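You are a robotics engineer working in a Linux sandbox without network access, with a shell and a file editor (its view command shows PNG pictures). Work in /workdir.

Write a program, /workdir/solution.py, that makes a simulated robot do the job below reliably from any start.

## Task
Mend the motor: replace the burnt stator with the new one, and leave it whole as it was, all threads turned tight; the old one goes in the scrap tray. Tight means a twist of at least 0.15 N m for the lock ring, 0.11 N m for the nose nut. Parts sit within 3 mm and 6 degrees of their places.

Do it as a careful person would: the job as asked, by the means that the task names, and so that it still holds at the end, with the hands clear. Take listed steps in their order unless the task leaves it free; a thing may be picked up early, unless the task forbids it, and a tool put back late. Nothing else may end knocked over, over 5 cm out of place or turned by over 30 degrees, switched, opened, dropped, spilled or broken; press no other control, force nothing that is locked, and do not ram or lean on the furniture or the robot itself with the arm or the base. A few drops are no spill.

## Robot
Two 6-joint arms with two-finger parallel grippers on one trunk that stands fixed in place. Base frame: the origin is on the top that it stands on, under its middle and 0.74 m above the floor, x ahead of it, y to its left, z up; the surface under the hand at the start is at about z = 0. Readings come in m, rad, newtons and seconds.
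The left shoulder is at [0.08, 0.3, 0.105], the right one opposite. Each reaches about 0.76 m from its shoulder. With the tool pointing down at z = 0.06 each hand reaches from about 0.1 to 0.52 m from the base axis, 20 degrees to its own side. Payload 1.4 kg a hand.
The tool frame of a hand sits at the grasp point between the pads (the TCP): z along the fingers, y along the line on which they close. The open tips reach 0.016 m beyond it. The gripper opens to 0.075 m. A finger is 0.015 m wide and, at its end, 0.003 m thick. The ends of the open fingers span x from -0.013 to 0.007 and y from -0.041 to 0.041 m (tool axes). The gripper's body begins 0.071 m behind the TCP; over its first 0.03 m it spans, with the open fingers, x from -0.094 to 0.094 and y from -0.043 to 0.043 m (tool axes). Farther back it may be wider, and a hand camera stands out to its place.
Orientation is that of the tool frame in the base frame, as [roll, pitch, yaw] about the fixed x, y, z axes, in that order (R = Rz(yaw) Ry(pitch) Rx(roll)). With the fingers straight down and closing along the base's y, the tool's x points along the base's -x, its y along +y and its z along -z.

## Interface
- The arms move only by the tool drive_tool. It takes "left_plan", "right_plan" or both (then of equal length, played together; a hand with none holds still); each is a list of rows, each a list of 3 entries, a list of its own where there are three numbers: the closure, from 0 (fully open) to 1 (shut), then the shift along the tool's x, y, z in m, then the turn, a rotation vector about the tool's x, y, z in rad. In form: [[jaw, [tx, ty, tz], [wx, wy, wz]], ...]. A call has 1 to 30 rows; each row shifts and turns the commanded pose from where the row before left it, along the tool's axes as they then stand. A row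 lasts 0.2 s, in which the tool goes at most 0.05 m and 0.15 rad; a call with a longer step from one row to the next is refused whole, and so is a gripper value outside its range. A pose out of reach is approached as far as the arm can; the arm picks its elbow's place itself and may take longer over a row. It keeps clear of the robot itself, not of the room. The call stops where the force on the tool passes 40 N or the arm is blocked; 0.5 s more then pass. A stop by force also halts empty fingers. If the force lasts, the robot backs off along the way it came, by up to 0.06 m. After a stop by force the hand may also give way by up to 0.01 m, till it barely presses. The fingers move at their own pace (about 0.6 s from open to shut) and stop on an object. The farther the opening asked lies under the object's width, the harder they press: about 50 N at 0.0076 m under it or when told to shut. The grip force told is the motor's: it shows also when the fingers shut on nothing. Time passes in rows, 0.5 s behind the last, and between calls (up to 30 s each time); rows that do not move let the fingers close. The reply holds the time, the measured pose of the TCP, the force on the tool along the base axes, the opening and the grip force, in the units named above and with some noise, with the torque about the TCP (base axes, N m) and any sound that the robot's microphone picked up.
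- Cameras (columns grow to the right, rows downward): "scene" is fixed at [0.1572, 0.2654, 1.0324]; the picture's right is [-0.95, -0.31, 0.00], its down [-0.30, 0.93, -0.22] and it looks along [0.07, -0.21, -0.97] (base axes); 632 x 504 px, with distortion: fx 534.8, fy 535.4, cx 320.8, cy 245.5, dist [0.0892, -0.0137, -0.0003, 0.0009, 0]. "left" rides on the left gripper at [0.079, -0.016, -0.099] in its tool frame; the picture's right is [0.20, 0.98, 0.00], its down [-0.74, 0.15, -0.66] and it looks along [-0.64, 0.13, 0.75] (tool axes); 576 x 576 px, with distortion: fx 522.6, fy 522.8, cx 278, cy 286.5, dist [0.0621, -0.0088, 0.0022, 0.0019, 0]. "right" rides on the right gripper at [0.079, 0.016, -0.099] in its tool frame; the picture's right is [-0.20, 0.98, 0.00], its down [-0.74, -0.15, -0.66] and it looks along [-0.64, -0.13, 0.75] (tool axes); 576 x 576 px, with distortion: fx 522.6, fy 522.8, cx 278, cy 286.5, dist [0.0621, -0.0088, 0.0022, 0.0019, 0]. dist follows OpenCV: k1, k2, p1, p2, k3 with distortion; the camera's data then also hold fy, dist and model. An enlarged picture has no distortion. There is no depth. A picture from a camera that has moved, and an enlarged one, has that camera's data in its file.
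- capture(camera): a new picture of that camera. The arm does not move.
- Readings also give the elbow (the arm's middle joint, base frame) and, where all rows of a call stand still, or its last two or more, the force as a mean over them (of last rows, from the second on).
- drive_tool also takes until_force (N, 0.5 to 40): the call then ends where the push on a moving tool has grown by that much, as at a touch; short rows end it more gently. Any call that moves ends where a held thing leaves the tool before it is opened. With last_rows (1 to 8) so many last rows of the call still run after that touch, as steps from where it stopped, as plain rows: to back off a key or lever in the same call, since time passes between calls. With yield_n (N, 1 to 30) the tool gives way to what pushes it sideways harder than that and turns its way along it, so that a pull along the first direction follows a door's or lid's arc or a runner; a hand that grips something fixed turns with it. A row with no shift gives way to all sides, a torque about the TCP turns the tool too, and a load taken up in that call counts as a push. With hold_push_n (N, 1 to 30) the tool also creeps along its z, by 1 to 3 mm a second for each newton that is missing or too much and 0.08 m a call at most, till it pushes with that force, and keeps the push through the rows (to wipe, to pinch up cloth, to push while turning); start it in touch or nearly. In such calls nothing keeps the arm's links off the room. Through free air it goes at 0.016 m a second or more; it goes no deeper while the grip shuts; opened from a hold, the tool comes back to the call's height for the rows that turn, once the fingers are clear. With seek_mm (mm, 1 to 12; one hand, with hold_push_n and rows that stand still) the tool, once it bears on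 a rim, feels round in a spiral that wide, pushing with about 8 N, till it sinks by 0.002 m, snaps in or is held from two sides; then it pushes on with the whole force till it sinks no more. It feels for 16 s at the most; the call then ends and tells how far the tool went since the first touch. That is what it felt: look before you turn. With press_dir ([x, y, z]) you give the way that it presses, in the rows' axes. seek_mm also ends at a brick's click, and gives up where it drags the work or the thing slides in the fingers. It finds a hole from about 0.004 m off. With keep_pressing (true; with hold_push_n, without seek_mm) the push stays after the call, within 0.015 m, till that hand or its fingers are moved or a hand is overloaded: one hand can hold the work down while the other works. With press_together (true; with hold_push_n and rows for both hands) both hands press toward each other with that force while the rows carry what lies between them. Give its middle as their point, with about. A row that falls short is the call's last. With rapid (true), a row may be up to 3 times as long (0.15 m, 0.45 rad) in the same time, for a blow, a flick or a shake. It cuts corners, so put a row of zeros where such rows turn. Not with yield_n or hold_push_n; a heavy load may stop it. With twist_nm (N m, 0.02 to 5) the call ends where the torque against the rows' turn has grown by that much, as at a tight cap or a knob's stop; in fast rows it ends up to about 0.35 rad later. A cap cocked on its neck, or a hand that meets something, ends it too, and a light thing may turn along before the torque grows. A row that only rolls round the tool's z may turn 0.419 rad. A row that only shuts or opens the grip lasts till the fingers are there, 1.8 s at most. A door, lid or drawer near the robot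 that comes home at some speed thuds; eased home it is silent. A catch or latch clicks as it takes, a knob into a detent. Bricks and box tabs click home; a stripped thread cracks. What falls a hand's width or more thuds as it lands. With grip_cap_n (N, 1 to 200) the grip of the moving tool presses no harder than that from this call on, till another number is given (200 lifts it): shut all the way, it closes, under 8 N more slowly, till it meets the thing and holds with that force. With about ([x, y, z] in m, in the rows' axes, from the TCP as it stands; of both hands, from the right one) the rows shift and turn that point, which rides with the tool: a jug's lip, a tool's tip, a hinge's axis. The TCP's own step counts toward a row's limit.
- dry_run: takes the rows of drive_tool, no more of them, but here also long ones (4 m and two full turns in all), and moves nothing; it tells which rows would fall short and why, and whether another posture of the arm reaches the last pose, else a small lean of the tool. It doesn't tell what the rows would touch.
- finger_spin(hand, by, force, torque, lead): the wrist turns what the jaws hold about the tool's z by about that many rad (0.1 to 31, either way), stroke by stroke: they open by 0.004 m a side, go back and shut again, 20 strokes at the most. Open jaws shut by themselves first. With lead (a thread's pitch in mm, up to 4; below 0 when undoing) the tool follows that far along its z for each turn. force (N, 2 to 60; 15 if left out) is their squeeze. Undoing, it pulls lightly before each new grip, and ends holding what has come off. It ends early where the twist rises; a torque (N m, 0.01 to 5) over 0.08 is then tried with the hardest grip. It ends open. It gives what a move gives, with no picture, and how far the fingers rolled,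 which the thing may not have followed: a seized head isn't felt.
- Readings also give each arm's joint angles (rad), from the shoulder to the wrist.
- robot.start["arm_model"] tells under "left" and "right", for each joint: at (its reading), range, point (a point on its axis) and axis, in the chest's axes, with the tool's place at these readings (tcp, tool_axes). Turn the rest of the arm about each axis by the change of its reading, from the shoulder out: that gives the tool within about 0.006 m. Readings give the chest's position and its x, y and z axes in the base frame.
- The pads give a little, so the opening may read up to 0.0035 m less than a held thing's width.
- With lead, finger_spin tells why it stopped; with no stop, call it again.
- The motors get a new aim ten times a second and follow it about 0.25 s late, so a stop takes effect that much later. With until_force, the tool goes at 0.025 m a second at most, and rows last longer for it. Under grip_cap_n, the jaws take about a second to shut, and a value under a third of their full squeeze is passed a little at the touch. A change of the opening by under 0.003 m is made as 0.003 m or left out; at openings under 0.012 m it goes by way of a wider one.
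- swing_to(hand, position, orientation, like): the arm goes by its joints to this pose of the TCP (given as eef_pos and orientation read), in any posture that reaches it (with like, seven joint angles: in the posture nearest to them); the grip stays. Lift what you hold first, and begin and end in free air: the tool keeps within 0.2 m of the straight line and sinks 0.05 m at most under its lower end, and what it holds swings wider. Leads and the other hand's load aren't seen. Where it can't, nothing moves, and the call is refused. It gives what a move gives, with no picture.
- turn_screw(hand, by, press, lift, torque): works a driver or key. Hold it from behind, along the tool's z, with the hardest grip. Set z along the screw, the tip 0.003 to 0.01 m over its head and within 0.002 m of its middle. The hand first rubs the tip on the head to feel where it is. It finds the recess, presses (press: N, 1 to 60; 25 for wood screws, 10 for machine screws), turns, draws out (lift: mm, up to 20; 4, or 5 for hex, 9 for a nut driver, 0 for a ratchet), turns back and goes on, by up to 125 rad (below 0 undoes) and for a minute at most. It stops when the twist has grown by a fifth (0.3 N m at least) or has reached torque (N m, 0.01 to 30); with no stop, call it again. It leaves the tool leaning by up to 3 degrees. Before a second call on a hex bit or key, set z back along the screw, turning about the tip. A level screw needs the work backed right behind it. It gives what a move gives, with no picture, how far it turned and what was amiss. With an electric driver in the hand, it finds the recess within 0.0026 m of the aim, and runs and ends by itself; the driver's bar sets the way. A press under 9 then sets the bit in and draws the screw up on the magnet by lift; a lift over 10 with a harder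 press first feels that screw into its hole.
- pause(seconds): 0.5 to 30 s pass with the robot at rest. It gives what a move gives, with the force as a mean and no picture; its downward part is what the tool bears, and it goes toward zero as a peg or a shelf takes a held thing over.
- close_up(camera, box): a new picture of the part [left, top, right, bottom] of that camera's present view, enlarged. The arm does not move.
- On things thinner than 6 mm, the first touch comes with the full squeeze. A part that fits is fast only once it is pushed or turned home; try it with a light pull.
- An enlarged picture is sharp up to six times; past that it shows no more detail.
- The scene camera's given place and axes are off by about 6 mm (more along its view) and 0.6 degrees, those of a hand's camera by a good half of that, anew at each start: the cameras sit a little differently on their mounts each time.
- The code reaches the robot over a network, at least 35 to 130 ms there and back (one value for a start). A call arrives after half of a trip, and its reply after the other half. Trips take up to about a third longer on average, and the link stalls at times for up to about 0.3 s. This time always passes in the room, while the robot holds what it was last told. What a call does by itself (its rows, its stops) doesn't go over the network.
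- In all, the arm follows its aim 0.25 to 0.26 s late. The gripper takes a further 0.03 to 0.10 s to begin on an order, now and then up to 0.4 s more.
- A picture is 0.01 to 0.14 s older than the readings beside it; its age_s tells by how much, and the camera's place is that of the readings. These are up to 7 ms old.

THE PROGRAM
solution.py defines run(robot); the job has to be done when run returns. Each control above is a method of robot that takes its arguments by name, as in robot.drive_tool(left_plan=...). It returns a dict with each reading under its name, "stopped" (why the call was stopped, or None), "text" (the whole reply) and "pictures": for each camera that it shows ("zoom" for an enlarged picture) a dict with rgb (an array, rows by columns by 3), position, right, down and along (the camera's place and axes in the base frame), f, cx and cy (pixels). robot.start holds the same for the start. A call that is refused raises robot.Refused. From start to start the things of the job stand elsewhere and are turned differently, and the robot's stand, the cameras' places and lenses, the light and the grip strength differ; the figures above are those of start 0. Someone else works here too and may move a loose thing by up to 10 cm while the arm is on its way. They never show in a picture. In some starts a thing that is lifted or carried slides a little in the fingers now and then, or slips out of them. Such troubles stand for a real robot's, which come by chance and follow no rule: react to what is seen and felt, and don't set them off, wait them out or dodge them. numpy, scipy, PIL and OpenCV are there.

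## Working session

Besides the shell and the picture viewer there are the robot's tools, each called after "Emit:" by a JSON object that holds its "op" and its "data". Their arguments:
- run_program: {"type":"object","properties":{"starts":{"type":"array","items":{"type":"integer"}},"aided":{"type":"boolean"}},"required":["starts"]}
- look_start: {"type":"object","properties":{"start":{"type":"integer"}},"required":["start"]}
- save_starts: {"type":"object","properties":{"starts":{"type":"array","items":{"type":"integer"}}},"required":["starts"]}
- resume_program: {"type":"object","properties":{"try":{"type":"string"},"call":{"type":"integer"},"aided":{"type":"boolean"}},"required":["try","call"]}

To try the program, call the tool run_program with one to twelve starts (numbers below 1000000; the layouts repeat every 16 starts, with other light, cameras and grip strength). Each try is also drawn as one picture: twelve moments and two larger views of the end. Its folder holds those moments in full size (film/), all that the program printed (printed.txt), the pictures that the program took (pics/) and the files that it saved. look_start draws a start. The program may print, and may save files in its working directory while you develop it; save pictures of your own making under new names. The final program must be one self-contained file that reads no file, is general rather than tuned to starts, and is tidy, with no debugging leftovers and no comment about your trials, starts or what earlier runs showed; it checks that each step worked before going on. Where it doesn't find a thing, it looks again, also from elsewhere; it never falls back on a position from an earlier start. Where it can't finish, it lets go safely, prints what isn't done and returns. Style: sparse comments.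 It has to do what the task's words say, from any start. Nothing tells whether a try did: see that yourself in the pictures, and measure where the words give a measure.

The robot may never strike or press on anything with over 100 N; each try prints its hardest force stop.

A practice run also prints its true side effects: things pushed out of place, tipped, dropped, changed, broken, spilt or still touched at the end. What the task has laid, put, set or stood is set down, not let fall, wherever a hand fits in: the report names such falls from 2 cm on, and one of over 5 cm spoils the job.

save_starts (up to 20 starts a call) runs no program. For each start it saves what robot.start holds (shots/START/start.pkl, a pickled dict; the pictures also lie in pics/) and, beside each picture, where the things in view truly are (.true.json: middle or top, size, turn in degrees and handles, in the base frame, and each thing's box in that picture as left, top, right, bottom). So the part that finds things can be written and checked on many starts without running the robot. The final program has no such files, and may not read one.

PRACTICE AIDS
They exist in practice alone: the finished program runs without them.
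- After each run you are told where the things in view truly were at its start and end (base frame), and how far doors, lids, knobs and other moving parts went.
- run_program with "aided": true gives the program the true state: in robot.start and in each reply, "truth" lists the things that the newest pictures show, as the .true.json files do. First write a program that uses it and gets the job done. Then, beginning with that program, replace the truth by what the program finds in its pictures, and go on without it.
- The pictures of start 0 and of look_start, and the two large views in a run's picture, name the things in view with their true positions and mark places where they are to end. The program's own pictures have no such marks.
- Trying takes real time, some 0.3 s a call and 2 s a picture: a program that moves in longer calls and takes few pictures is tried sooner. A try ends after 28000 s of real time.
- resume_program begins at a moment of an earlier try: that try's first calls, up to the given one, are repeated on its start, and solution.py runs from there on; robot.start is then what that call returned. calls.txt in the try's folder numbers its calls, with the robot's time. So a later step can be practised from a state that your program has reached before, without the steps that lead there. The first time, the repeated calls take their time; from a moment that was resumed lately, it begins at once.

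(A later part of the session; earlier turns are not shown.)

```bash
cd /workdir && wc -l src/* && cat src/10_base.py && cat src/20_plate.py
```

```text
   314 src/10_base.py
   142 src/20_plate.py
   235 src/25_parts.py
   299 src/30_hand.py
   700 src/40_job.py
   159 src/dev_tail.py
    57 src/exp1.py
    29 src/exp2.py
    28 src/exp3.py
    52 src/exp4.py
    36 src/exp5.py
    24 src/exp6.py
    64 src/exp7.py
     7 src/exp8.py
    19 src/exp9.py
    89 src/expb.py
  2254 total
"""Mend the motor: strip the shaft, swap the stator, rebuild the stack and tighten both threads."""
import cv2
import numpy as np
from scipy import ndimage
from scipy.optimize import least_squares
from scipy.spatial.transform import Rotation

MM = 1e-3
DEG = np.pi / 180
X, Y, UP = np.eye(3)
DOWN = np.diag([-1.0, 1.0, -1.0])


class Mishap(Exception):
    """A step went wrong and may be tried again."""


class Trouble(Exception):
    """The job cannot go on."""


# ---------------------------------------------------------------- geometry

def norm(v, axis=None):
    return np.linalg.norm(v, axis=axis)


def first(pair):
    return pair[0]


def turn(w):
    return cv2.Rodrigues(np.array(w, float))[0]


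def rotvec(R):
    return Rotation.from_matrix(R).as_rotvec()


def wrap(angle, period=2 * np.pi):
    return (angle + period / 2) % period - period / 2


def frame(p=(0, 0, 0), R=np.eye(3)):
    T = np.eye(4)
    T[:3, :3], T[:3, 3] = R, p
    return T


def inverse(T):
    return frame(-T[:3, :3].T @ T[:3, 3], T[:3, :3].T)


def apply(T, points):
    return np.asarray(points) @ T[:3, :3].T + T[:3, 3]


def nudged(T, d):
    """T shifted by d[:3] and turned about its own origin by d[3:], both along the outer axes."""
    return frame(T[:3, 3] + d[:3], turn(d[3:]) @ T[:3, :3])


def shifted(T, d):
    return frame(T[:3, 3] + d, T[:3, :3])


def gap(A, B):
    """The nudge that takes B to A."""
    return np.r_[A[:3, 3] - B[:3, 3], rotvec(A[:3, :3] @ B[:3, :3].T)]


def flat(xy, yaw=0.0, z=0.0):
    return frame([xy[0], xy[1], z], turn(UP * yaw))


def hand_down(xy, z, yaw, lean=0.0):
    """Tool pose with the fingers down; the camera looks out along yaw, and lean tips the fingers that way."""
    return frame([xy[0], xy[1], z], turn(UP * yaw) @ turn(Y * -lean) @ DOWN)


def hand_yaw(T):
    return np.arctan2(T[1, 1], T[0, 1]) - np.pi / 2


def heading(yaw):
    return np.array([np.cos(yaw), np.sin(yaw)])


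def bearing(v):
    return np.arctan2(v[1], v[0])


def beyond(points, half, radius=0.0):
    """Distance of points outside a rounded rectangle about the origin, below zero inside it."""
    d = abs(points[..., :2]) - half
    return norm(np.maximum(d, 0), -1) + np.minimum(d.max(-1), 0) - radius


def jacobian(f, x, step=1e-5):
    y = f(x)
    return np.array([(f(x + step * e) - y) / step for e in np.eye(len(x))]).T


class Chain:
    """Kinematics of the left arm."""
    JOINTS = [0, 1, 3, 4, 5, 6]

    def __init__(self, start):
        model = start['arm_model']['left']
        chest = np.array(start['chest position'])
        self.at, self.range, points, axes = (np.array(model[k])[self.JOINTS] for k in ('at', 'range', 'point', 'axis'))
        self.points = points + chest
        self.axes = axes / norm(axes, 1)[:, None]
        self.tool = frame(model['tcp'] + chest, turn(rotvec(np.array(model['tool_axes']).T)))
        self.base = self.points[0, :2]

    def forward(self, q):
        """Tool pose, and a point on and the direction of each joint's axis."""
        R, t, points, axes = np.eye(3), np.zeros(3), [], []
        for point, axis, angle in zip(self.points, self.axes, q - self.at):
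            points.append(R @ point + t)
            axes.append(R @ axis)
            R = R @ turn(axis * angle)
            t = points[-1] - R @ point
        return frame(t, R) @ self.tool, np.array(points), np.array(axes)

    def solve(self, T):
        q = self.at.copy()
        az = bearing(T[:2, 3] - self.base)
        q[0] = az * self.axes[0, 2]
        q[5] = wrap(hand_yaw(T) - az) * self.axes[5, 2]
        for _ in range(30):
            now, points, axes = self.forward(q)
            error = gap(T, now)
            if abs(error).max() < 1e-4:
                return q
            J = np.vstack([np.cross(axes, now[:3, 3] - points).T, axes.T])
            step = np.linalg.solve(J.T @ J + 1e-5 * np.eye(6), J.T @ error)
            q += step * min(1, 0.4 / abs(step).max())
        return None

    def margin(self, T):
        """How far the tightest joint is from its end at this pose; below zero it is out of reach."""
        q = self.solve(T)
        return -1.0 if q is None else min((q - self.range[:, 0]).min(), (self.range[:, 1] - q).min())


# ---------------------------------------------------------------- pictures

class View:
    """A picture with its camera, its colours balanced on the green mat."""
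    MAT = np.array([102, 136, 116], np.float32)

    def __init__(self, picture, gain=None):
        rgb = picture['rgb'].astype(np.float32)
        mat = rgb[::4, ::4][is_mat(rgb[::4, ::4])]
        if len(mat) > (50 if gain is None else 2500):
            gain = self.MAT / np.percentile(mat, 60, axis=0).astype(np.float32)
        self.gain = np.ones(3, np.float32) if gain is None else gain
        self.rgb = rgb * self.gain
        self.size = np.array(self.rgb.shape[1::-1])
        self.f = np.array([picture['f'], picture.get('fy', picture['f'])])
        self.c = np.array([picture['cx'], picture['cy']])
        self.k = np.array(picture.get('dist', np.zeros(5)), float)
        axes = np.array([picture['right'], picture['down'], picture['along']], float).T
        self.pose = self.given = frame(picture['position'], turn(rotvec(axes)))
        self.hidden = np.zeros(self.rgb.shape[:2], bool)

    def project(self, points, pose=None):
        pose = self.pose if pose is None else pose
        local = (points - pose[:3, 3]) @ pose[:3, :3]
        depth = np.maximum(local[..., 2], 1e-3)
        x, y = local[..., 0] / depth, local[..., 1] / depth
        r, k = np.minimum(x * x + y * y, 2.0), self.k
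        g = 1 + r * (k[0] + r * (k[1] + r * k[4]))
        return np.stack([x * g + 2 * k[2] * x * y + k[3] * (r + 2 * x * x),
                         y * g + 2 * k[3] * x * y + k[2] * (r + 2 * y * y)], -1) * self.f + self.c

    def rays(self, pixels):
        K = np.array([[self.f[0], 0, self.c[0]], [0, self.f[1], self.c[1]], [0, 0, 1]])
        pixels = np.array(pixels, float)
        xy = cv2.undistortPoints(pixels.reshape(-1, 1, 2), K, self.k).reshape(pixels.shape)
        return np.concatenate([xy, np.ones_like(xy[..., :1])], -1) @ self.pose[:3, :3].T

    def on_level(self, pixels, z):
        rays, eye = self.rays(pixels), self.pose[:3, 3]
        return eye + rays * ((z - eye[2]) / np.minimum(rays[..., 2:], -1e-3))

    def inside(self, pixels, border=0):
        return ((pixels >= border) & (pixels <= self.size - 1 - border)).all(-1)

    def sample(self, pixels, image=None):
        """Interpolated values at the pixels, NaN outside the picture."""
        image = self.rgb if image is None else image
        at = [pixels[..., 1], pixels[..., 0]]
        if image.ndim == 2:
            return ndimage.map_coordinates(image.astype(np.float32), at, order=1, cval=np.nan)
        return np.stack([ndimage.map_coordinates(image[..., i], at, order=1, cval=np.nan) for i in range(3)], -1)


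def tints(rgb):
    """Red against green, green against blue, and brightness."""
    r, g, b = (rgb[..., i] + 4 for i in range(3))
    return (r - g) / (r + g), (g - b) / (g + b), (r + g + b) / 3


def is_mat(rgb):
    rg, gb, _ = tints(rgb)
    return (rg < -0.07) & (gb > 0.025)


def is_navy(rgb):
    rg, gb, _ = tints(rgb)
    return (gb < -0.055) & (gb > -0.2) & (rg < -0.04)


def is_copper(rgb):
    rg, gb, level = tints(rgb)
    return (rg > 0.14) & (gb > 0.15) & (level > 45)


def is_brass(rgb):
    rg, gb, _ = tints(rgb)
    return (rg > -0.03) & (rg < 0.2) & (gb > 0.28)


def is_red(rgb):
    rg, gb, _ = tints(rgb)
    return (rg > 0.3) & (gb < 0.15)


def is_blue(rgb):
    return tints(rgb)[1] < -0.2


def is_grey(rgb):
    rg, gb, level = tints(rgb)
    return (abs(rg) < 0.05) & (abs(gb) < 0.055) & (level > 85)


def is_dark(rgb):
    rg, gb, level = tints(rgb)
    return (rg < 0.12) & (gb > -0.08) & (level < 70)


def paper_or_mat(rgb):
    rg, gb, level = tints(rgb)
    return 1.0 * ((abs(rg) < 0.04) & (gb > 0) & (level > 130)) - is_mat(rgb)


def navy_or_mat(rgb):
    return 2.0 * is_navy(rgb) - is_mat(rgb)


def normals_in_picture(view, points, tangents, outward, pose=None):
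    at = view.project(points, pose)
    along = view.project(points + tangents * 1e-4, pose) - at
    across = along[:, ::-1] * [1, -1] / np.maximum(norm(along, 1), 1e-9)[:, None]
    side = ((view.project(points + outward * 1e-4, pose) - at) * across).sum(1)
    return at, across * np.where(side < 0, -1, 1)[:, None]


# ---------------------------------------------------------------- things as patches of colour on the table

CELL = 2 * MM


def cells(reach):
    steps = np.arange(-round(reach / CELL), round(reach / CELL) + 1) * CELL
    return np.stack(np.meshgrid(steps, steps, 0, indexing='ij'), -1)[:, :, 0]


def laid_flat(views, colour, points):
    """For a grid of points: the share of the views that show the colour there, and whether any shows the place."""
    hits, seen = np.zeros((2, *points.shape[:2]), np.float32)
    for view in views:
        pixels = np.clip(view.project(points), -9, 9999).astype(np.float32)
        hits += cv2.remap(np.float32(colour(view.rgb) * ~view.hidden), pixels, None, cv2.INTER_LINEAR)
        seen += cv2.remap(np.float32(~view.hidden), pixels, None, cv2.INTER_LINEAR)
    return hits / np.maximum(seen, 1), np.minimum(seen, 1)


class Patch:
    """A rounded rectangle of one colour at some height, with other colours round it."""

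    def __init__(self, colour, level, half, radius=0.0, blur=0.0, least=0.3, open_back=False):
        self.colour, self.level, self.least = colour, level, least
        self.half, self.radius, self.blur, self.open_back = np.array(half, float), radius, blur, open_back
        self.span = norm(self.half) + radius + blur + 12 * MM

    def find(self, views, centre, reach, yaws=(0.0,), floor=0.0, count=1):
        """Up to count poses within reach of centre, the best match first."""
        grid = cells(reach + self.span) + np.r_[centre, floor + self.level]
        hits, seen = laid_flat(views, self.colour, grid)
        scores = []
        for yaw in yaws:
            local = cells(self.span) @ turn(UP * yaw)
            out = beyond(local, self.half, self.radius)
            around = (out > self.blur) & (out < self.blur + 12 * MM) & ~(self.open_back & (local[..., 1] > self.half[1]))
            inner, outer = ([cv2.filter2D(image, -1, np.float32(zone / zone.sum())) for image in (hits, seen)]
                            for zone in (out < 0, around))
            scores.append(inner[0] / np.maximum(inner[1], 0.6) - outer[0] / np.maximum(outer[1], 0.3))
        away = norm(grid[..., :2] - centre, 2) / reach
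        best = (np.max(scores, 0) - 0.03 * away) * (away <= 1)
        found = []
        while len(found) < count and best.max() > self.least:
            at = np.unravel_index(best.argmax(), best.shape)
            found.append(flat(grid[at], yaws[np.argmax([score[at] for score in scores])], floor))
            best[norm(grid - grid[at], 2) < self.span] = 0
        return found


HALF_TURN = np.arange(0, 180, 4) * DEG
LEAFLET = Patch(paper_or_mat, 0.0, (0.21, 0.012), least=0.9, open_back=True)

# ---------------------------------------------------------------- the motor's plate

PLATE = np.array([75, 50, 7]) * MM
PLATE_PATCH = Patch(navy_or_mat, 4 * MM, PLATE[:2], least=1.0)
BEVEL = 1.5 * MM
SCREWS = np.array([[x, y, 8.1] for x in (-64, 64) for y in (-39, 39)]) * MM


def plate_outline(eye):
    """Points of the plate's silhouette as seen from eye, with their tangents and outward directions."""
    rows = []
    for axis, count in ((0, 33), (1, 49)):
        tangent = np.eye(3)[1 - axis]
        for out in np.eye(3)[axis] * [[1], [-1]]:
            half = PLATE[axis] - BEVEL
            edge = out * half + UP * (BEVEL if eye @ out > half else PLATE[2] - BEVEL)
            normal = np.cross(tangent, edge - eye)
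            normal *= np.sign(normal @ out) / norm(normal)
            for s in np.linspace(-1, 1, count) * (PLATE[1 - axis] - 6 * MM):
                rows.append((edge + normal * BEVEL + tangent * s, tangent, normal))
    return np.array(rows).transpose(1, 0, 2)


def plate_near(view, guess):
    """The pose near guess at which the plate's outline best parts navy from mat."""
    grid = cells(0.16) + guess[:3, 3] + UP * 4 * MM
    contrast = laid_flat([view], navy_or_mat, grid)[0]
    turns, scores = [turn(UP * yaw) @ guess[:3, :3] for yaw in np.arange(-1.57, 1.57, 0.03)], []
    for R in turns:
        out = beyond(cells(0.1) @ R, PLATE[:2])
        inner, outer = (out < 0) & (out > -5 * MM), (out > 0) & (out < 5 * MM)
        scores.append(cv2.filter2D(contrast, -1, np.float32(inner / inner.sum() - outer / outer.sum()))[50:-50, 50:-50])
    best, row, column = np.unravel_index(np.argmax(scores), np.shape(scores))
    return frame(grid[row + 50, column + 50] * [1, 1, 0], turns[best])


def plate_edges(view, camera, reach):
    """Navy-to-mat crossings within reach pixels of the expected outline: model points, pixels, normals."""
    eye = camera[:3, 3]
    points, tangents, outward = plate_outline(eye)
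    sight = points + (eye - points) * np.linspace(0, 0.12 / eye[2], 13)[:, None, None]
    free = norm(sight[..., :2], 2).min(0) > 22 * MM
    points, tangents, outward = points[free], tangents[free], outward[free]
    at, across = normals_in_picture(view, points, tangents, outward, camera)
    steps = np.arange(-reach - 5, reach + 5.01, 0.5)
    rgb = view.sample(at[:, None] + across[:, None] * steps[:, None])
    navy, mat, level = is_navy(rgb), is_mat(rgb), rgb[..., 1] - rgb[..., 2]
    hits = []
    for i in range(len(points)):
        rising = np.flatnonzero((level[i, 9:-11] < 0) & (level[i, 10:-10] >= 0)) + 9
        rising = [j for j in rising if navy[i, j - 9:j - 4].mean() > 0.7 and mat[i, j + 6:j + 11].mean() > 0.7]
        if rising:
            j = min(rising, key=lambda j: abs(steps[j]))
            low, high = level[i, j - 8:j - 4].mean(), level[i, j + 5:j + 9].mean()
            s = steps[j + 5] - 0.25 - 0.5 * np.sum((level[i, j - 4:j + 5] - low) / (high - low))
            if np.isfinite(s):
                hits.append(np.r_[points[i], at[i] + across[i] * s, across[i]])
    return np.array(hits).reshape(-1, 7)


def plate_screws(view, camera, reach):
    """Bright screw heads on navy near their expected places: model points and pixels."""
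    hits = []
    for screw, at in zip(SCREWS, view.project(SCREWS, camera)):
        radius = 4 * MM * view.f[0] / norm(screw - camera[:3, 3])
        half = int(radius + reach + 4)
        if not view.inside(at, half + 1):
            continue
        x, y = at.astype(int) - half
        patch = view.rgb[y:y + 2 * half, x:x + 2 * half]
        red = patch[..., 0] - np.percentile(patch[..., 0], 30)
        labels, count = ndimage.label(ndimage.binary_fill_holes(red > 0.4 * red.max()))
        for blob in (labels == i + 1 for i in range(count)):
            around = ndimage.binary_dilation(blob, iterations=4) & ~ndimage.binary_dilation(blob, iterations=2)
            whole = blob[1:-1, 1:-1].sum() == blob.sum()
            if whole and 0.4 < blob.sum() / (np.pi * radius ** 2) < 1.3 and is_navy(patch[around]).mean() > 0.95:
                weight = np.clip(red / (0.6 * red[blob].mean()), 0, 1) * ndimage.binary_dilation(blob)
                weight[ndimage.binary_erosion(blob)] = 1
                hits.append(np.r_[screw, np.array(ndimage.center_of_mass(weight))[::-1] + [x, y]])
                break
    return np.array(hits).reshape(-1, 5)


def fit_plate(view, camera, covariance, start, reaches):
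    """Refine the camera's pose over the plate. Gives the nudge and its covariance, or None."""
    whiten = np.linalg.inv(np.linalg.cholesky(covariance))
    d = start
    for reach in reaches:
        edges, screws = (find(view, nudged(camera, d), reach) for find in (plate_edges, plate_screws))
        if len(edges) < 12:
            return None

        def misses(d):
            pose = nudged(camera, d)
            return np.r_[((view.project(edges[:, :3], pose) - edges[:, 3:5]) * edges[:, 5:]).sum(1),
                         2 * (view.project(screws[:, :3], pose) - screws[:, 3:]).ravel()]

        for scale in (reach / 2, reach / 4, reach / 8, reach / 8):
            miss, J = misses(d), jacobian(misses, d)
            weight = 1 / (1 + (miss / scale) ** 2) / 0.6 ** 2
            information = (J.T * weight) @ J + whiten.T @ whiten
            d = d - np.linalg.solve(information, (J.T * weight) @ miss + whiten.T @ whiten @ d)
    good = abs(misses(d)) < 0.7
    sides = (abs(edges[good[:len(edges)], :2]) > PLATE[:2] - 3 * MM).sum(0) + 2 * good[len(edges):].sum()
    if good.mean() < 0.75 or reaches[0] > 12 and sides.min() < 8:
        return None
    return d, np.linalg.inv(information)


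# ---------------------------------------------------------------- the fingers in the hand's camera

def tip_marks(width):
    return np.array([[5 * MM, -width / 2 - 1.8 * MM, 15.5 * MM], [5 * MM, width / 2 + 1.55 * MM, 15.5 * MM]])


def find_tip(view, near):
    """Middle of the last 150 square pixels of a finger against bare mat, or None."""
    x, y = near.astype(int) - [35, 40]
    patch = view.rgb[y:y + 80, x:x + 70]
    green = patch[..., 1] - patch[..., 0]
    mat, finger = np.median(green[:8]), np.percentile(green[-10:], 10)
    if mat - finger < 10:
        return None
    cover = np.clip((mat - green) / (mat - finger), 0, 1)
    labels, count = ndimage.label(cover > 0.5)
    shape = labels == np.bincount(labels[-1], minlength=count + 1)[1:].argmax() + 1
    rest = ~ndimage.binary_dilation(shape, iterations=3)
    if shape[0].any() or not 600 < shape.sum() < 2600 or is_mat(patch[rest]).mean() < 0.98:
        return None
    cover *= ndimage.binary_dilation(shape, iterations=2)
    cover[ndimage.binary_erosion(shape, iterations=2)] = 1
    rows = cover.sum(1)
    share = np.clip((150 - np.cumsum(rows) + rows) / np.maximum(rows, 1e-6), 0, 1)
    return np.array(ndimage.center_of_mass(cover * share[:, None]))[::-1] + [x, y]


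def agreed(points):
    """The mean of the largest group of pixels that agree, or None if no two do."""
    points = np.array([point for point in points if point is not None]).reshape(-1, 2)
    near = norm(points[:, None] - points, 2) < 0.8
    return points[near[near.sum(1).argmax()]].mean(0) if near.sum() > len(points) else None
```

```bash
cd /workdir && cat src/30_hand.py
```

```text
# ---------------------------------------------------------------- the left hand

OPEN = 75 * MM
TIP = 16 * MM
CRUISE = 0.135
CREEP = 1.1 * MM


def tool_pose(reply):
    return frame(reply['left_eef_pos'], Rotation.from_euler('xyz', reply['left_orientation']).as_matrix())


def grip_pose(xy, z, yaw, lean):
    """Tool pose with the fingertips' lowest corner at height z and the upright through xy between the pads."""
    x = MM + 7 * MM * np.clip(lean, -0.45, 0.45)
    corner = 6 * MM if lean > 0 else -4 * MM
    T = hand_down((0, 0), 0, yaw, lean)
    return shifted(T, np.r_[xy, z + (corner - x) * np.sin(lean)] - apply(T, [x, 0, TIP]))


def backed(T, rise):
    """T drawn back along the fingers until it is higher by rise."""
    return shifted(T, T[:3, 2] * rise / T[2, 2])


class Hand:
    """Drives the left hand in true coordinates.

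    A Kalman filter learns from the pictures how the true pose differs from the readings: joint offsets, sag,
    the camera's seat, and a local rest that fades as the hand travels. It holds the motor's place too.
    """
    OFFSET, SAG, SEAT, MOTOR = slice(0, 6), slice(6, 9), slice(9, 15), slice(15, 18)
    LOCAL, SHIFT = slice(18, 24), slice(24, 27)
    SPREAD = np.r_[[0.035] * 5, 0.05, [0.03] * 3, [3 * MM] * 3, [0.006] * 3, 0.03, 0.03, 0.1,
                   [0.8 * MM] * 3, [0.002] * 3, [6 * MM] * 3]
    PLAY = 0.002
    LAG = np.array([2 * MM] * 3 + [0.012] * 3)

    def __init__(self, robot):
        self.robot = robot
        self.chain = Chain(robot.start)
        self.state = np.zeros(len(self.SPREAD))
        # Joint offsets mostly turn the tool: in the middle of the workspace their shift is trimmed away.
        middle, points, axes = self.chain.forward(self.chain.solve(hand_down((0.3, 0.2), 0.08, -0.4)))
        mix = np.eye(len(self.SPREAD))
        mix[self.SHIFT, self.OFFSET] = -np.cross(axes, middle[:3, 3] - points).T
        self.cov = mix @ np.diag(self.SPREAD ** 2) @ mix.T
        self.gain = None
        self.read = self.aim = tool_pose(robot.start)
        self.swivel = robot.start['left_joint angles'][0]
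        self.mount = inverse(self.read) @ View(robot.start['pictures']['left']).given
        self.jaw = 0.0
        self.held = self.hold = None
        self.dropped = False
        self.take(robot.start)

    def take(self, reply):
        before, self.read = self.read, tool_pose(reply)
        self.q = np.array(reply['left_joint angles'])[Chain.JOINTS]
        self.swivel = np.clip(self.swivel, self.q[0] - self.PLAY, self.q[0] + self.PLAY)
        self.width, self.twist = reply['left_grip_width'], reply['left_torque'][2]
        moved = gap(self.read, before)
        keep = np.ones(len(self.state))
        keep[self.LOCAL] = np.exp(-(norm(moved[:3]) + 0.1 * norm(moved[3:])) / 0.15)
        self.state *= keep
        self.cov = self.cov * np.outer(keep, keep) + np.diag((1 - keep ** 2) * self.SPREAD ** 2)
        return reply

    def corrected(self, read, q, state, play=0.0):
        ideal, points, _ = self.chain.forward(q)
        dq = state[self.OFFSET].copy()
        dq[0] += play
        dq[1:4] += state[self.SAG] * (norm(points[4, :2] - points[1:4, :2], 1) - [0.3, 0.25, 0.04])
        bent = self.chain.forward(q + dq)[0] @ inverse(ideal) @ read
        return nudged(shifted(bent, state[self.SHIFT]), state[self.LOCAL])

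    @property
    def pose(self):
        return self.corrected(self.read, self.q, self.state, self.swivel - self.q[0])

    @property
    def motor(self):
        x, y, yaw = self.state[self.MOTOR]
        return flat((x, y), yaw)

    def seat(self, state):
        """The camera's pose in the tool frame."""
        return nudged(self.mount, state[self.SEAT])

    def as_read(self, T):
        """The reading at which the tool truly stands at T."""
        read = T
        for _ in range(2):
            q = self.chain.solve(read)
            if q is None:
                break
            read = read @ inverse(self.corrected(read, q, self.state)) @ T
        return read

    def margin(self, T):
        return self.chain.margin(self.as_read(T))

    def azimuth(self, xy):
        return bearing(xy[:2] - self.chain.base)

    # -- seeing

    def camera(self, view, state):
        return self.corrected(view.given @ inverse(self.mount), view.q, state, view.play) @ self.seat(state)

    def look(self, box=None):
        reply = self.robot.close_up(camera='left', box=box) if box else self.robot.capture(camera='left')
        view = View(reply['pictures']['zoom' if box else 'left'], self.gain)
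        self.gain = view.gain
        view.q, view.play = self.q, self.swivel - self.q[0]
        view.pose = self.camera(view, self.state)
        view.hidden = hand_mask(view, self.seat(self.state), self.width)
        return view

    def zoom(self, view, kind, pose):
        """An enlarged picture of a part that shows in this view."""
        centre = middle(kind, pose)
        half = np.clip((np.hypot(kind.radius, kind.height / 2) + 3 * MM) * view.f[0] / norm(centre - view.pose[:3, 3]), 60, 250)
        at = np.clip(view.project(centre), half, view.size - half)
        return self.look(np.r_[at - half, at + half].astype(int).tolist())

    def learn_seat(self, views):
        """Update the filter from where the open fingertips show."""
        marks, view = tip_marks(self.width), views[0]
        tips = [agreed(find_tip(view, at) for view in views) for at in view.project(marks, self.mount)]
        if any(tip is None for tip in tips):
            return False

        def misses(state):
            return (view.project(marks, self.seat(state)) - tips).ravel()

        state = self.state
        for _ in range(3):
            H = jacobian(misses, state)
            gain = self.cov @ H.T @ np.linalg.inv(H @ self.cov @ H.T + 0.4 ** 2 * np.eye(4))
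            state = self.state - gain @ (misses(state) + H @ (self.state - state))
        if abs(misses(state)).max() > 1.5 or norm(state[self.SEAT][:3]) > 14 * MM:
            return False
        self.state, self.cov = state, self.cov - gain @ H @ self.cov
        return True

    def learn_plate(self, view, rough=False):
        """Update the filter from the motor's plate in this picture."""
        def over_plate(state):
            x, y, yaw = state[self.MOTOR]
            return inverse(flat((x, y), yaw)) @ self.camera(view, state)

        camera = over_plate(self.state)
        H = jacobian(lambda state: gap(over_plate(state), camera), self.state)
        prior = H @ self.cov @ H.T + np.diag([0.15 * MM] * 3 + [0.0005] * 3) ** 2
        fit = None if rough else fit_plate(view, camera, prior, np.zeros(6), (12, 6, 4))
        if not fit:
            start = gap(inverse(plate_near(view, self.motor)) @ self.camera(view, self.state), camera)
            fit = fit_plate(view, camera, prior, start, (24, 12, 6, 4))
        if not fit or fit[0] @ np.linalg.solve(prior, fit[0]) > 80:
            return False
        gain = self.cov @ H.T @ np.linalg.inv(prior)
        seen, state = nudged(camera, fit[0]), self.state + gain @ fit[0]
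        self.state = state + gain @ (gap(seen, over_plate(state)) - (fit[0] - H @ gain @ fit[0]))
        self.cov = self.cov - gain @ (prior - fit[1]) @ gain.T
        view.pose = self.camera(view, self.state)
        return True

    # -- moving

    def rows(self, poses):
        steps = (inverse(a) @ b for a, b in zip(poses, poses[1:]))
        return [[self.jaw, step[:3, 3].round(7).tolist(), rotvec(step[:3, :3]).round(7).tolist()] for step in steps]

    def drive(self, aims, step=0.035, swing=0.148, rest=0, **options):
        """Take the commanded pose through the aims, given as readings. True if the twist asked for ended it."""
        poses = [self.aim]
        for aim in aims:
            start, d = poses[-1], gap(aim, poses[-1])
            count = int(np.ceil(max(norm(d[:3]) / step, norm(d[3:]) / swing, 1e-3)))
            poses += [nudged(start, d * (i + 1) / count) for i in range(count)]
        poses += poses[-1:] * rest
        for index in range(0, len(poses) - 1, 30):
            part = poses[index:index + 31]
            reply = self.take(self.robot.drive_tool(left_plan=self.rows(part), **options))
            stop, short = reply['stopped'], any('out of reach' in key for key in reply)
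            self.aim = self.read if stop or short else part[-1]
            if self.held and not self.grips(self.held):
                self.held, self.dropped = None, True
                raise Mishap('the part slipped out of the fingers')
            if stop and 'twist_nm' in options and 'torque' in stop:
                return True
            if stop or norm(gap(self.aim, part[-1])[:3]) > 8 * MM:
                raise Mishap(stop or 'out of reach')
        return False

    def eased(self, T):
        """The reading for T, tipped outward if the wrist cannot bend that far."""
        read = self.as_read(T)
        across = np.cross(np.r_[heading(self.azimuth(T[:3, 3])), 0], UP)
        tipped = (nudged(read, np.r_[0, 0, 0, across * angle]) for angle in np.arange(0, 0.7, 0.04))
        return next((pose for pose in tipped if self.chain.margin(pose) > 0.04), read)

    def move(self, *targets, **options):
        """Go through free air along true poses."""
        self.drive([self.eased(T) for T in targets], **options)
        self.aim = nudged(self.read, np.clip(gap(self.aim, self.read), -self.LAG, self.LAG))

    def shift(self, d, **options):
        """Shift the commanded pose, and tell how far the tool has risen."""
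        before = self.pose[2, 3]
        self.drive([shifted(self.aim, d)], **options)
        return self.pose[2, 3] - before

    def bear_down(self, depth):
        """Command the tool this far below where it is; the soft arm makes a light push of that."""
        self.shift(UP * ((self.read - self.aim)[2, 3] - depth), step=0.006)

    def feel_round(self, *radii):
        rounds = [shifted(self.aim, d * radius) for radius in radii for d in circle(10)[np.r_[:10, 0]]]
        self.drive(rounds + [self.aim], step=0.003)

    def come_down(self, target, heights):
        """Descend on a true pose in stages; each takes out the error that the joints' friction has left."""
        for height in heights:
            error = gap(shifted(target, UP * height), self.pose)
            self.drive([nudged(self.aim, error * [1, 1, 1, 0.7, 0.7, 0.7])], step=0.008)

    def stance(self, T):
        """Position, roll against the arm's bearing, and the two tilts of a pose."""
        tilt = np.cross(-UP, T[:3, 2])
        tilt *= np.arcsin(norm(tilt)) / max(norm(tilt), 1e-9)
        yaw = hand_yaw(turn(-tilt) @ T[:3, :3])
        return np.r_[T[:3, 3], wrap(yaw - self.azimuth(T[:3, 3])), (turn(UP * -yaw) @ tilt)[:2]]

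    def route(self, goal):
        """Poses that lead up, across and down to goal. The hand turns only well away from the robot's own posts."""
        base = self.chain.base

        def outward(s, least, az):
            return np.r_[base + max(norm(s[:2] - base), least) * heading(az), s[2:]]

        ends = [self.stance(T) for T in (self.pose, goal)]
        high = [np.r_[s[:2], max(s[2], CRUISE), s[3:]] for s in ends]
        free = [outward(s, 0.19, max(self.azimuth(s), -1.1 if norm(s[:2] - base) < 0.34 else -2)) for s in high]
        close = norm((ends[1] - ends[0])[:2]) < 0.025 and norm((ends[1] - ends[0])[3:]) < 0.1
        keys = ends if close else [ends[0], high[0], free[0], free[1], high[1], ends[1]]
        poses = []
        for a, b in zip(keys, keys[1:]):
            count = int(np.ceil(max(norm((b - a)[:3]) / 0.033, norm((b - a)[3:]) / 0.135) - 0.03))
            for s in np.linspace(a, b, count + 1)[1:]:
                s = outward(s, 0.19, self.azimuth(s)) if a is free[0] else s
                poses.append(frame(s[:3], turn(UP * (s[3] + self.azimuth(s))) @ turn([s[4], s[5], 0]) @ DOWN))
        return poses[:-1] + [goal]

    def travel(self, goal):
        self.move(*self.route(goal))

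    def can_reach(self, goal):
        """Whether the arm can get to goal, with some room to correct it there."""
        route = self.route(goal)
        route = route[::-(len(route) // 24 + 1)][::-1] + [shifted(goal, d * 4 * MM) for d in (X, Y, -X, -Y)]
        reply = self.robot.dry_run(left_plan=self.rows([self.aim] + [self.eased(T) for T in route]))
        return not any('fall short' in key for key in reply)

    # -- gripping

    def grips(self, kind):
        return -3.5 * MM < self.width - 2 * kind.radius < 1.5 * MM

    def open(self, width):
        self.held, self.jaw = None, float(np.clip(1 - width / OPEN, 0, 1))
        self.drive([self.aim])

    def shut(self, kind, pose, force):
        """Close on a part that stands at pose."""
        self.shift(UP * CREEP)
        self.jaw = 1.0
        self.drive([self.aim], grip_cap_n=force)
        if not self.grips(kind):
            raise Mishap('the fingers missed the ' + kind.name)
        self.held, self.hold, self.dropped = kind, inverse(self.pose) @ pose, False
        self.hold[1, 3] = 0

    @property
    def lean(self):
        """The lean at which the held part stands upright."""
        return np.arctan2(-self.hold[0, 2], -self.hold[2, 2])

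    @property
    def foot(self):
        return (self.pose @ self.hold)[2, 3]

    def carry_pose(self, xy, z, yaw):
        """Tool pose at which the held part stands upright with its foot at xy and z."""
        T = hand_down((0, 0), 0, yaw, self.lean)
        return shifted(T, np.r_[xy, z] - apply(T, self.hold[:3, 3]))
```

```bash
cd /workdir && cat src/25_parts.py
```

```text
# ---------------------------------------------------------------- the loose parts

def circle(count):
    return np.c_[heading(np.linspace(0, 2 * np.pi, count, endpoint=False)).T, np.zeros(count)]


def lathe(section):
    return np.vstack([circle(20) * r + UP * z for r, z in section])


class Kind:
    """A part that is round about its z axis. Its section is given in mm, from the foot of the bore outward."""
    turns = ragged = 0
    two_way = False

    def __init__(self, name, colour, section, corners, seat, mouth=88, tips=2.5):
        self.name, self.colour, self.section = name, colour, np.array(section, float) * MM
        self.radius, self.height = self.section.max(0)
        # Heights of its foot when it is home and when its bore meets the shaft, and of the fingertips over its foot there.
        self.seat, self.mouth, self.tips = seat * MM, mouth * MM, tips * MM
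        self.patch = Patch(colour, 0.6 * self.height, (0, 0), self.radius, 0.4 * self.height, 0.15)
        self.hull, self.bulk = lathe(self.section), lathe(self.section * [1.15, 1.1])
        self.rims = np.vstack([(circle(int(np.clip(4 * r, 24, 60))) * r + UP * z) * MM for r, z in corners])
        self.walls = np.array([np.r_[a + (b - a) * share, b - a] for a, b in zip(self.section, self.section[1:]) if b[1] > a[1]
                               for share in np.arange(0.5, np.ceil(norm(b - a) / (1.5 * MM))) / np.ceil(norm(b - a) / (1.5 * MM))])
        self.solid = np.zeros((400, 400), np.uint8)
        cv2.fillPoly(self.solid, [np.round(self.section * 1e4).astype(np.int32) + 1], 1)
        self.solid = cv2.erode(self.solid, np.ones((3, 3), np.uint8))

    def contour(self, eye):
        """Points and tangents of the edges that show from eye, all in the part's frame."""
        r, z, dr, dz = self.walls.T
        cosine = (dz * r + dr * (eye[2] - z)) / (dz * norm(eye[:2]) + 1e-12)
        r, z, dr, dz, cosine = np.c_[self.walls, cosine][abs(cosine) < 1].T[:, :, None]
        points, tangents = [self.rims], [np.cross(UP, self.rims)]
        for side in (-1, 1):
            angle = bearing(eye) + side * np.arccos(cosine)
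            out = X * np.cos(angle) + Y * np.sin(angle)
            points.append(out * r + UP * z)
            tangents.append(np.cross(out * dz - UP * dr, eye - points[-1]))
        points, tangents = np.vstack(points), np.vstack(tangents)
        sight = (eye - points) / norm(eye - points, 1)[:, None]
        way = points + sight * np.geomspace(0.5 * MM, 0.06, 40)[:, None, None]
        r, z = (np.clip(v * 1e4 + 1.5, 0, 399).astype(int) for v in (norm(way[..., :2], 2), way[..., 2]))
        shows = ~self.solid[z, r].any(0)
        return points[shows], tangents[shows] / norm(tangents[shows], 1)[:, None]


def middle(kind, pose):
    return apply(pose, UP * kind.height / 2)


def lowest(kind, pose):
    rise = min(abs(pose[2, 2]), 1.0)
    return pose[2, 3] + (kind.section @ [-np.sqrt(1 - rise ** 2), pose[2, 2]]).min()


def covered(view, hull, pose):
    """The pixels that a convex thing takes up."""
    points = apply(pose, hull)
    local = apply(inverse(view.pose), points)
    corners = view.project(points[norm(local[:, :2], 1) < 1.4 * local[:, 2]]).astype(np.int32)
    mask = np.zeros(view.hidden.shape, np.uint8)
    return (cv2.fillConvexPoly(mask, cv2.convexHull(corners), 1) if len(corners) else mask) > 0


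def colour_shares(view, kind, pose):
    """How much of the part's colour shows inside its outline, and how much just round it."""
    outside = ~covered(view, kind.hull, pose)
    away = ndimage.distance_transform_edt(outside) * norm(pose[:3, 3] - view.pose[:3, 3]) / view.f[0]
    zones = (~outside, (away > 1.5 * MM) & (away < 4.5 * MM))
    return [kind.colour(view.rgb[zone & ~view.hidden]).sum() / ((zone & ~view.hidden).sum() + 1) for zone in zones]


def merit(view, kind, match, pose):
    """A match of edges, weighed with the colours."""
    inside, around = colour_shares(view, kind, pose)
    return match + kind.ragged - around * (kind is not PROPELLER) - 3 * max(0.28 - inside, 0)


def collar(name, colour, bore, radius, height, chamfer=0.8, **fit):
    half = np.array([(bore, chamfer), (bore + chamfer, 0), (radius - 0.33, 0), (radius, 0.33)])
    section = np.vstack([half, half[::-1] * [1, -1] + [0, height]])
    kind = Kind(name, colour, section, section, **fit)
    kind.two_way = True
    return kind


def stator(name, colour):
    half = np.array([(7.75, 1), (8.75, 0), (11.75, 0), (11.75, 2.2), (20.6, 2.2)])
    section = np.vstack([half, half[::-1] * [1, -1] + [0, 14]])
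    kind = Kind(name, colour, section, np.delete(section, [3, 6], 0), seat=22, mouth=46)
    kind.two_way, kind.ragged = True, 0.17
    return kind


DOME = [(11.57 * r, 24.8 - 10.75 * r ** 2.8) for r in np.linspace(1, 0, 24)]
CAN = [(4.25, 31.5), (23, 31.5), (23, 0), (27, 0), (27, 31.3), (27, 35.7), (26.65, 36), (5.25, 36), (4.25, 35)]
NUT = Kind('nose nut', is_grey, [(0, 12), (4, 12), (4, 0), (11.8, 0), (11.8, 14)] + DOME, [(4, 0), (11.8, 0), DOME[0]], seat=78, tips=4)
WASHER = collar('propeller washer', is_blue, 4.25, 12.45, 8, seat=70, tips=3)
PROPELLER = collar('propeller', is_grey, 4.25, 11.95, 10, seat=60)
BELL = Kind('rotor bell', is_dark, CAN, CAN, seat=23, mouth=56.5, tips=10)
SPACER = collar('brass spacer', is_brass, 4.25, 8, 8.9, seat=46, tips=1.5)
RING = collar('lock ring', is_red, 7.8, 13.97, 9, chamfer=1, seat=36, mouth=46)
OLD, NEW = stator('burnt stator', is_dark), stator('new stator', is_copper)
BASE = collar('base', is_dark, 7, 25.5, 22, seat=0)
PROPELLER.patch = Patch(is_grey, 5 * MM, (0.11, 0), 9 * MM, 5 * MM)
PROPELLER.bulk = np.mgrid[-120:120:25j, -22:22:2j, -2:14:2j].reshape(3, -1).T * MM
NUT.turns, NUT.twist = 6, 0.11
RING.turns, RING.twist = 3, 0.15
PITCH = 1.25 * MM
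SHAFT_TIP, SLEEVE_TOP = 88 * MM, 46 * MM
TRAY = Patch(is_red, 18 * MM, (0.056, 0.036), 8 * MM, 4 * MM, 0.5)

FINGER = np.array([[(6.5, 3.5, 16.5), (7, 5, 0), (8, 30, -62)], [(-4.5, 3.5, 16.5), (-18, 5, 0), (-75, 30, -62)]]) * MM


def hand_mask(view, seat, width):
    """The pixels of a hand camera's picture that the gripper covers."""
    mask = np.zeros(view.size[::-1], np.uint8)
    pieces = [np.array([(x, y, z) for x in (-0.07, 0.012) for y in (-0.05, 0.05) for z in (-0.062, -0.08)])]
    for corners in (FINGER[:, :2].reshape(-1, 3), FINGER[:, 1:].reshape(-1, 3)):
        piece = np.vstack([corners, corners * [1, 0, 1] - Y * 0.3 * MM]) + Y * width / 2
        pieces += [piece, piece * [1, -1, 1]]
    for piece in pieces:
        cv2.fillConvexPoly(mask, cv2.convexHull(view.project(piece, seat).astype(np.int32)), 1)
    return mask > 0


def hand_points(width):
    """Points on the outside of the gripper, in the tool frame."""
    finger = np.vstack([np.linspace(a, b, 8) for edge in FINGER for a, b in zip(edge, edge[1:])]) + Y * width / 2
    body = np.mgrid[-94:94:13j, -45:45:7j, -71:-70].reshape(3, -1).T
    rail = np.mgrid[-94:115:14j, -80:80:11j, -101:-162:-60].reshape(3, -1).T
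    return np.vstack([finger, finger * [1, -1, 1], body * MM, rail * MM])


def lattice(u, v, reach, step=MM):
    """Shifts in the plane of u and v."""
    grid = np.mgrid[-reach:reach + step / 2:step, -reach:reach + step / 2:step].reshape(2, -1).T
    return grid[norm(grid, 1) <= reach * 1.1] @ np.array([u, v])


class Edges:
    """Colour edges of a view, for matching the parts' contours."""
    BINS, FAINT = 12, 0.035

    def __init__(self, view):
        self.view = view
        self.tone = cv2.GaussianBlur(np.log(view.rgb + 25), (0, 0), 0.7)
        gx, gy = (cv2.Sobel(self.tone, cv2.CV_32F, *order) / 8 for order in ((1, 0), (0, 1)))
        xx, yy, xy = (gx * gx).sum(2), (gy * gy).sum(2), (gx * gy).sum(2)
        strength = np.clip(np.sqrt(xx + yy) / self.FAINT - 0.3, 0, 1) * ~view.hidden
        angle = np.arctan2(2 * xy, xx - yy) / 2
        maps = (strength * (abs(wrap(angle - i * np.pi / self.BINS, np.pi)) < 0.27) for i in range(self.BINS))
        self.maps = np.array([cv2.blur(cv2.dilate(np.float32(m), np.ones((3, 3))), (3, 3)) for m in maps])

    def contour(self, kind, pose):
        points, tangents = kind.contour(apply(inverse(pose), self.view.pose[:3, 3]))
        world, tangents = apply(pose, points), tangents @ pose[:3, :3].T
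        at, across = normals_in_picture(self.view, world, tangents, tangents)
        return points, at, across

    def search(self, kind, pose, shifts):
        """The score and the pose of the best shift."""
        view = self.view
        points, _, across = (v[::2] for v in self.contour(kind, pose))
        pixels = view.project(apply(pose, points) + shifts[:, None])
        x, y = np.clip(np.round(pixels), 0, view.size - 1).astype(int).transpose(2, 0, 1)
        shows = view.inside(pixels) & ~view.hidden[y, x]
        bins = np.round(bearing(across.T) / np.pi * self.BINS).astype(int) % self.BINS
        scores = (self.maps[bins, y, x] * shows).sum(1) / np.maximum(shows.sum(1), 0.7 * len(points))
        return scores.max(), shifted(pose, shifts[scores.argmax()])

    def refine(self, kind, pose, spread, axes):
        """Fit the contour to the edges; spread bounds shift and turn along the axes. Gives match and pose."""
        view, d = self.view, np.zeros(6)

        def placed(d):
            return nudged(pose, np.r_[axes @ (d * spread)[:3], axes @ (d * spread)[3:]])

        for reach in (4, 3, 2, 1.5, 1.5):
            points, at, across = self.contour(kind, placed(d))
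            steps = np.arange(-int(2 * reach) - 2, int(2 * reach) + 2.1) / 2
            line = at[:, None] + across[:, None] * steps[:, None]
            shows = view.sample(line[:, [0, len(steps) // 2, -1]], view.hidden).sum(1) == 0
            points, at, across, line = points[shows], at[shows], across[shows], line[shows]
            if len(points) < 20:
                return 0.0, pose
            tone = view.sample(line, self.tone)
            slope = norm(tone[:, 2:] - tone[:, :-2], 2)
            left, peak, right = slope[:, :-2], slope[:, 1:-1], slope[:, 2:]
            worth = np.minimum(peak / self.FAINT, 3) * (peak >= left) * (peak > right)
            pick = np.arange(len(points)), (worth * np.exp(-(steps[2:-2] / reach) ** 2)).argmax(1)
            bend = np.minimum(left + right - 2 * peak, -1e-9)[pick]
            found = at + across * (steps[2:-2][pick[1]] + np.clip((left - right)[pick] / bend / 4, -0.5, 0.5))[:, None]
            sure = np.clip(worth[pick] - 0.3, 0, 1)

            def misses(d):
                return ((view.project(apply(placed(d), points)) - found) * across).sum(1)

            for _ in range(2):
                miss, J = misses(d), jacobian(misses, d, 1e-3)
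                weight = sure / (1 + (miss / (0.4 * reach)) ** 2) / 1.5 ** 2
                d = d - np.linalg.solve((J.T * weight) @ J + np.eye(6), (J.T * weight) @ miss + d)
        close = abs(misses(d)) < 1
        return (sure * close).sum() / max(len(points), 0.6 * len(shows)), placed(d)

    def fit(self, kind, poses, shifts, spread, axes=np.eye(3)):
        """The match and the pose of the part, near one of the poses."""
        rough = sorted((self.search(kind, pose, shifts) for pose in poses), key=first, reverse=True)
        return max((self.refine(kind, pose, np.array(spread), axes) for _, pose in rough[:3]), key=first)

    def sharpen(self, kind, pose, spread, axes=np.eye(3), depth=4, tilts=(0,)):
        """The match and the pose of a part whose place in this enlarged picture is nearly known."""
        ray = middle(kind, pose) - self.view.pose[:3, 3]
        shifts = lattice(*self.view.pose[:3, :2].T, 1.2 * MM, 0.15 * MM)
        return max((self.fit(kind, [nudged(pose, np.r_[step, axes[:, 1] * tilt]) for tilt in tilts], shifts, spread, axes)
                    for step in np.arange(-depth, depth + 1)[:, None] * ray / norm(ray) * 1.5 * MM), key=first)

    def lying(self, kind, spot):
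        """The match and the pose of a part that rests near spot: upright, aslant, on its side or on its head."""
        shifts = lattice(X, Y, 25 * MM if kind is PROPELLER else 10 * MM)
        match, pose = self.fit(kind, [shifted(spot, UP * z) for z in (-3 * MM, 0, 3 * MM)], shifts, [3 * MM] * 3 + [0.01] * 3)
        if match + kind.ragged > 0.8 or kind is PROPELLER:
            return match, pose
        fits = [(1.15 * match, match, pose)]
        for tilt in (0.3, np.pi / 2) + (np.pi,) * (kind is BELL):
            poses = [frame(R=turn(UP * yaw) @ turn(Y * tilt)) @ frame(UP * -kind.height / 2) for yaw in np.arange(0, 360, 15) * DEG]
            poses = [shifted(pose, spot[:3, 3] - UP * lowest(kind, pose)) for pose in poses]
            match, pose = self.fit(kind, poses, shifts, [3 * MM] * 3 + [0.08, 0.08, 0.15])
            fits.append((match, match, pose))
        return max(fits, key=first)[1:]
```

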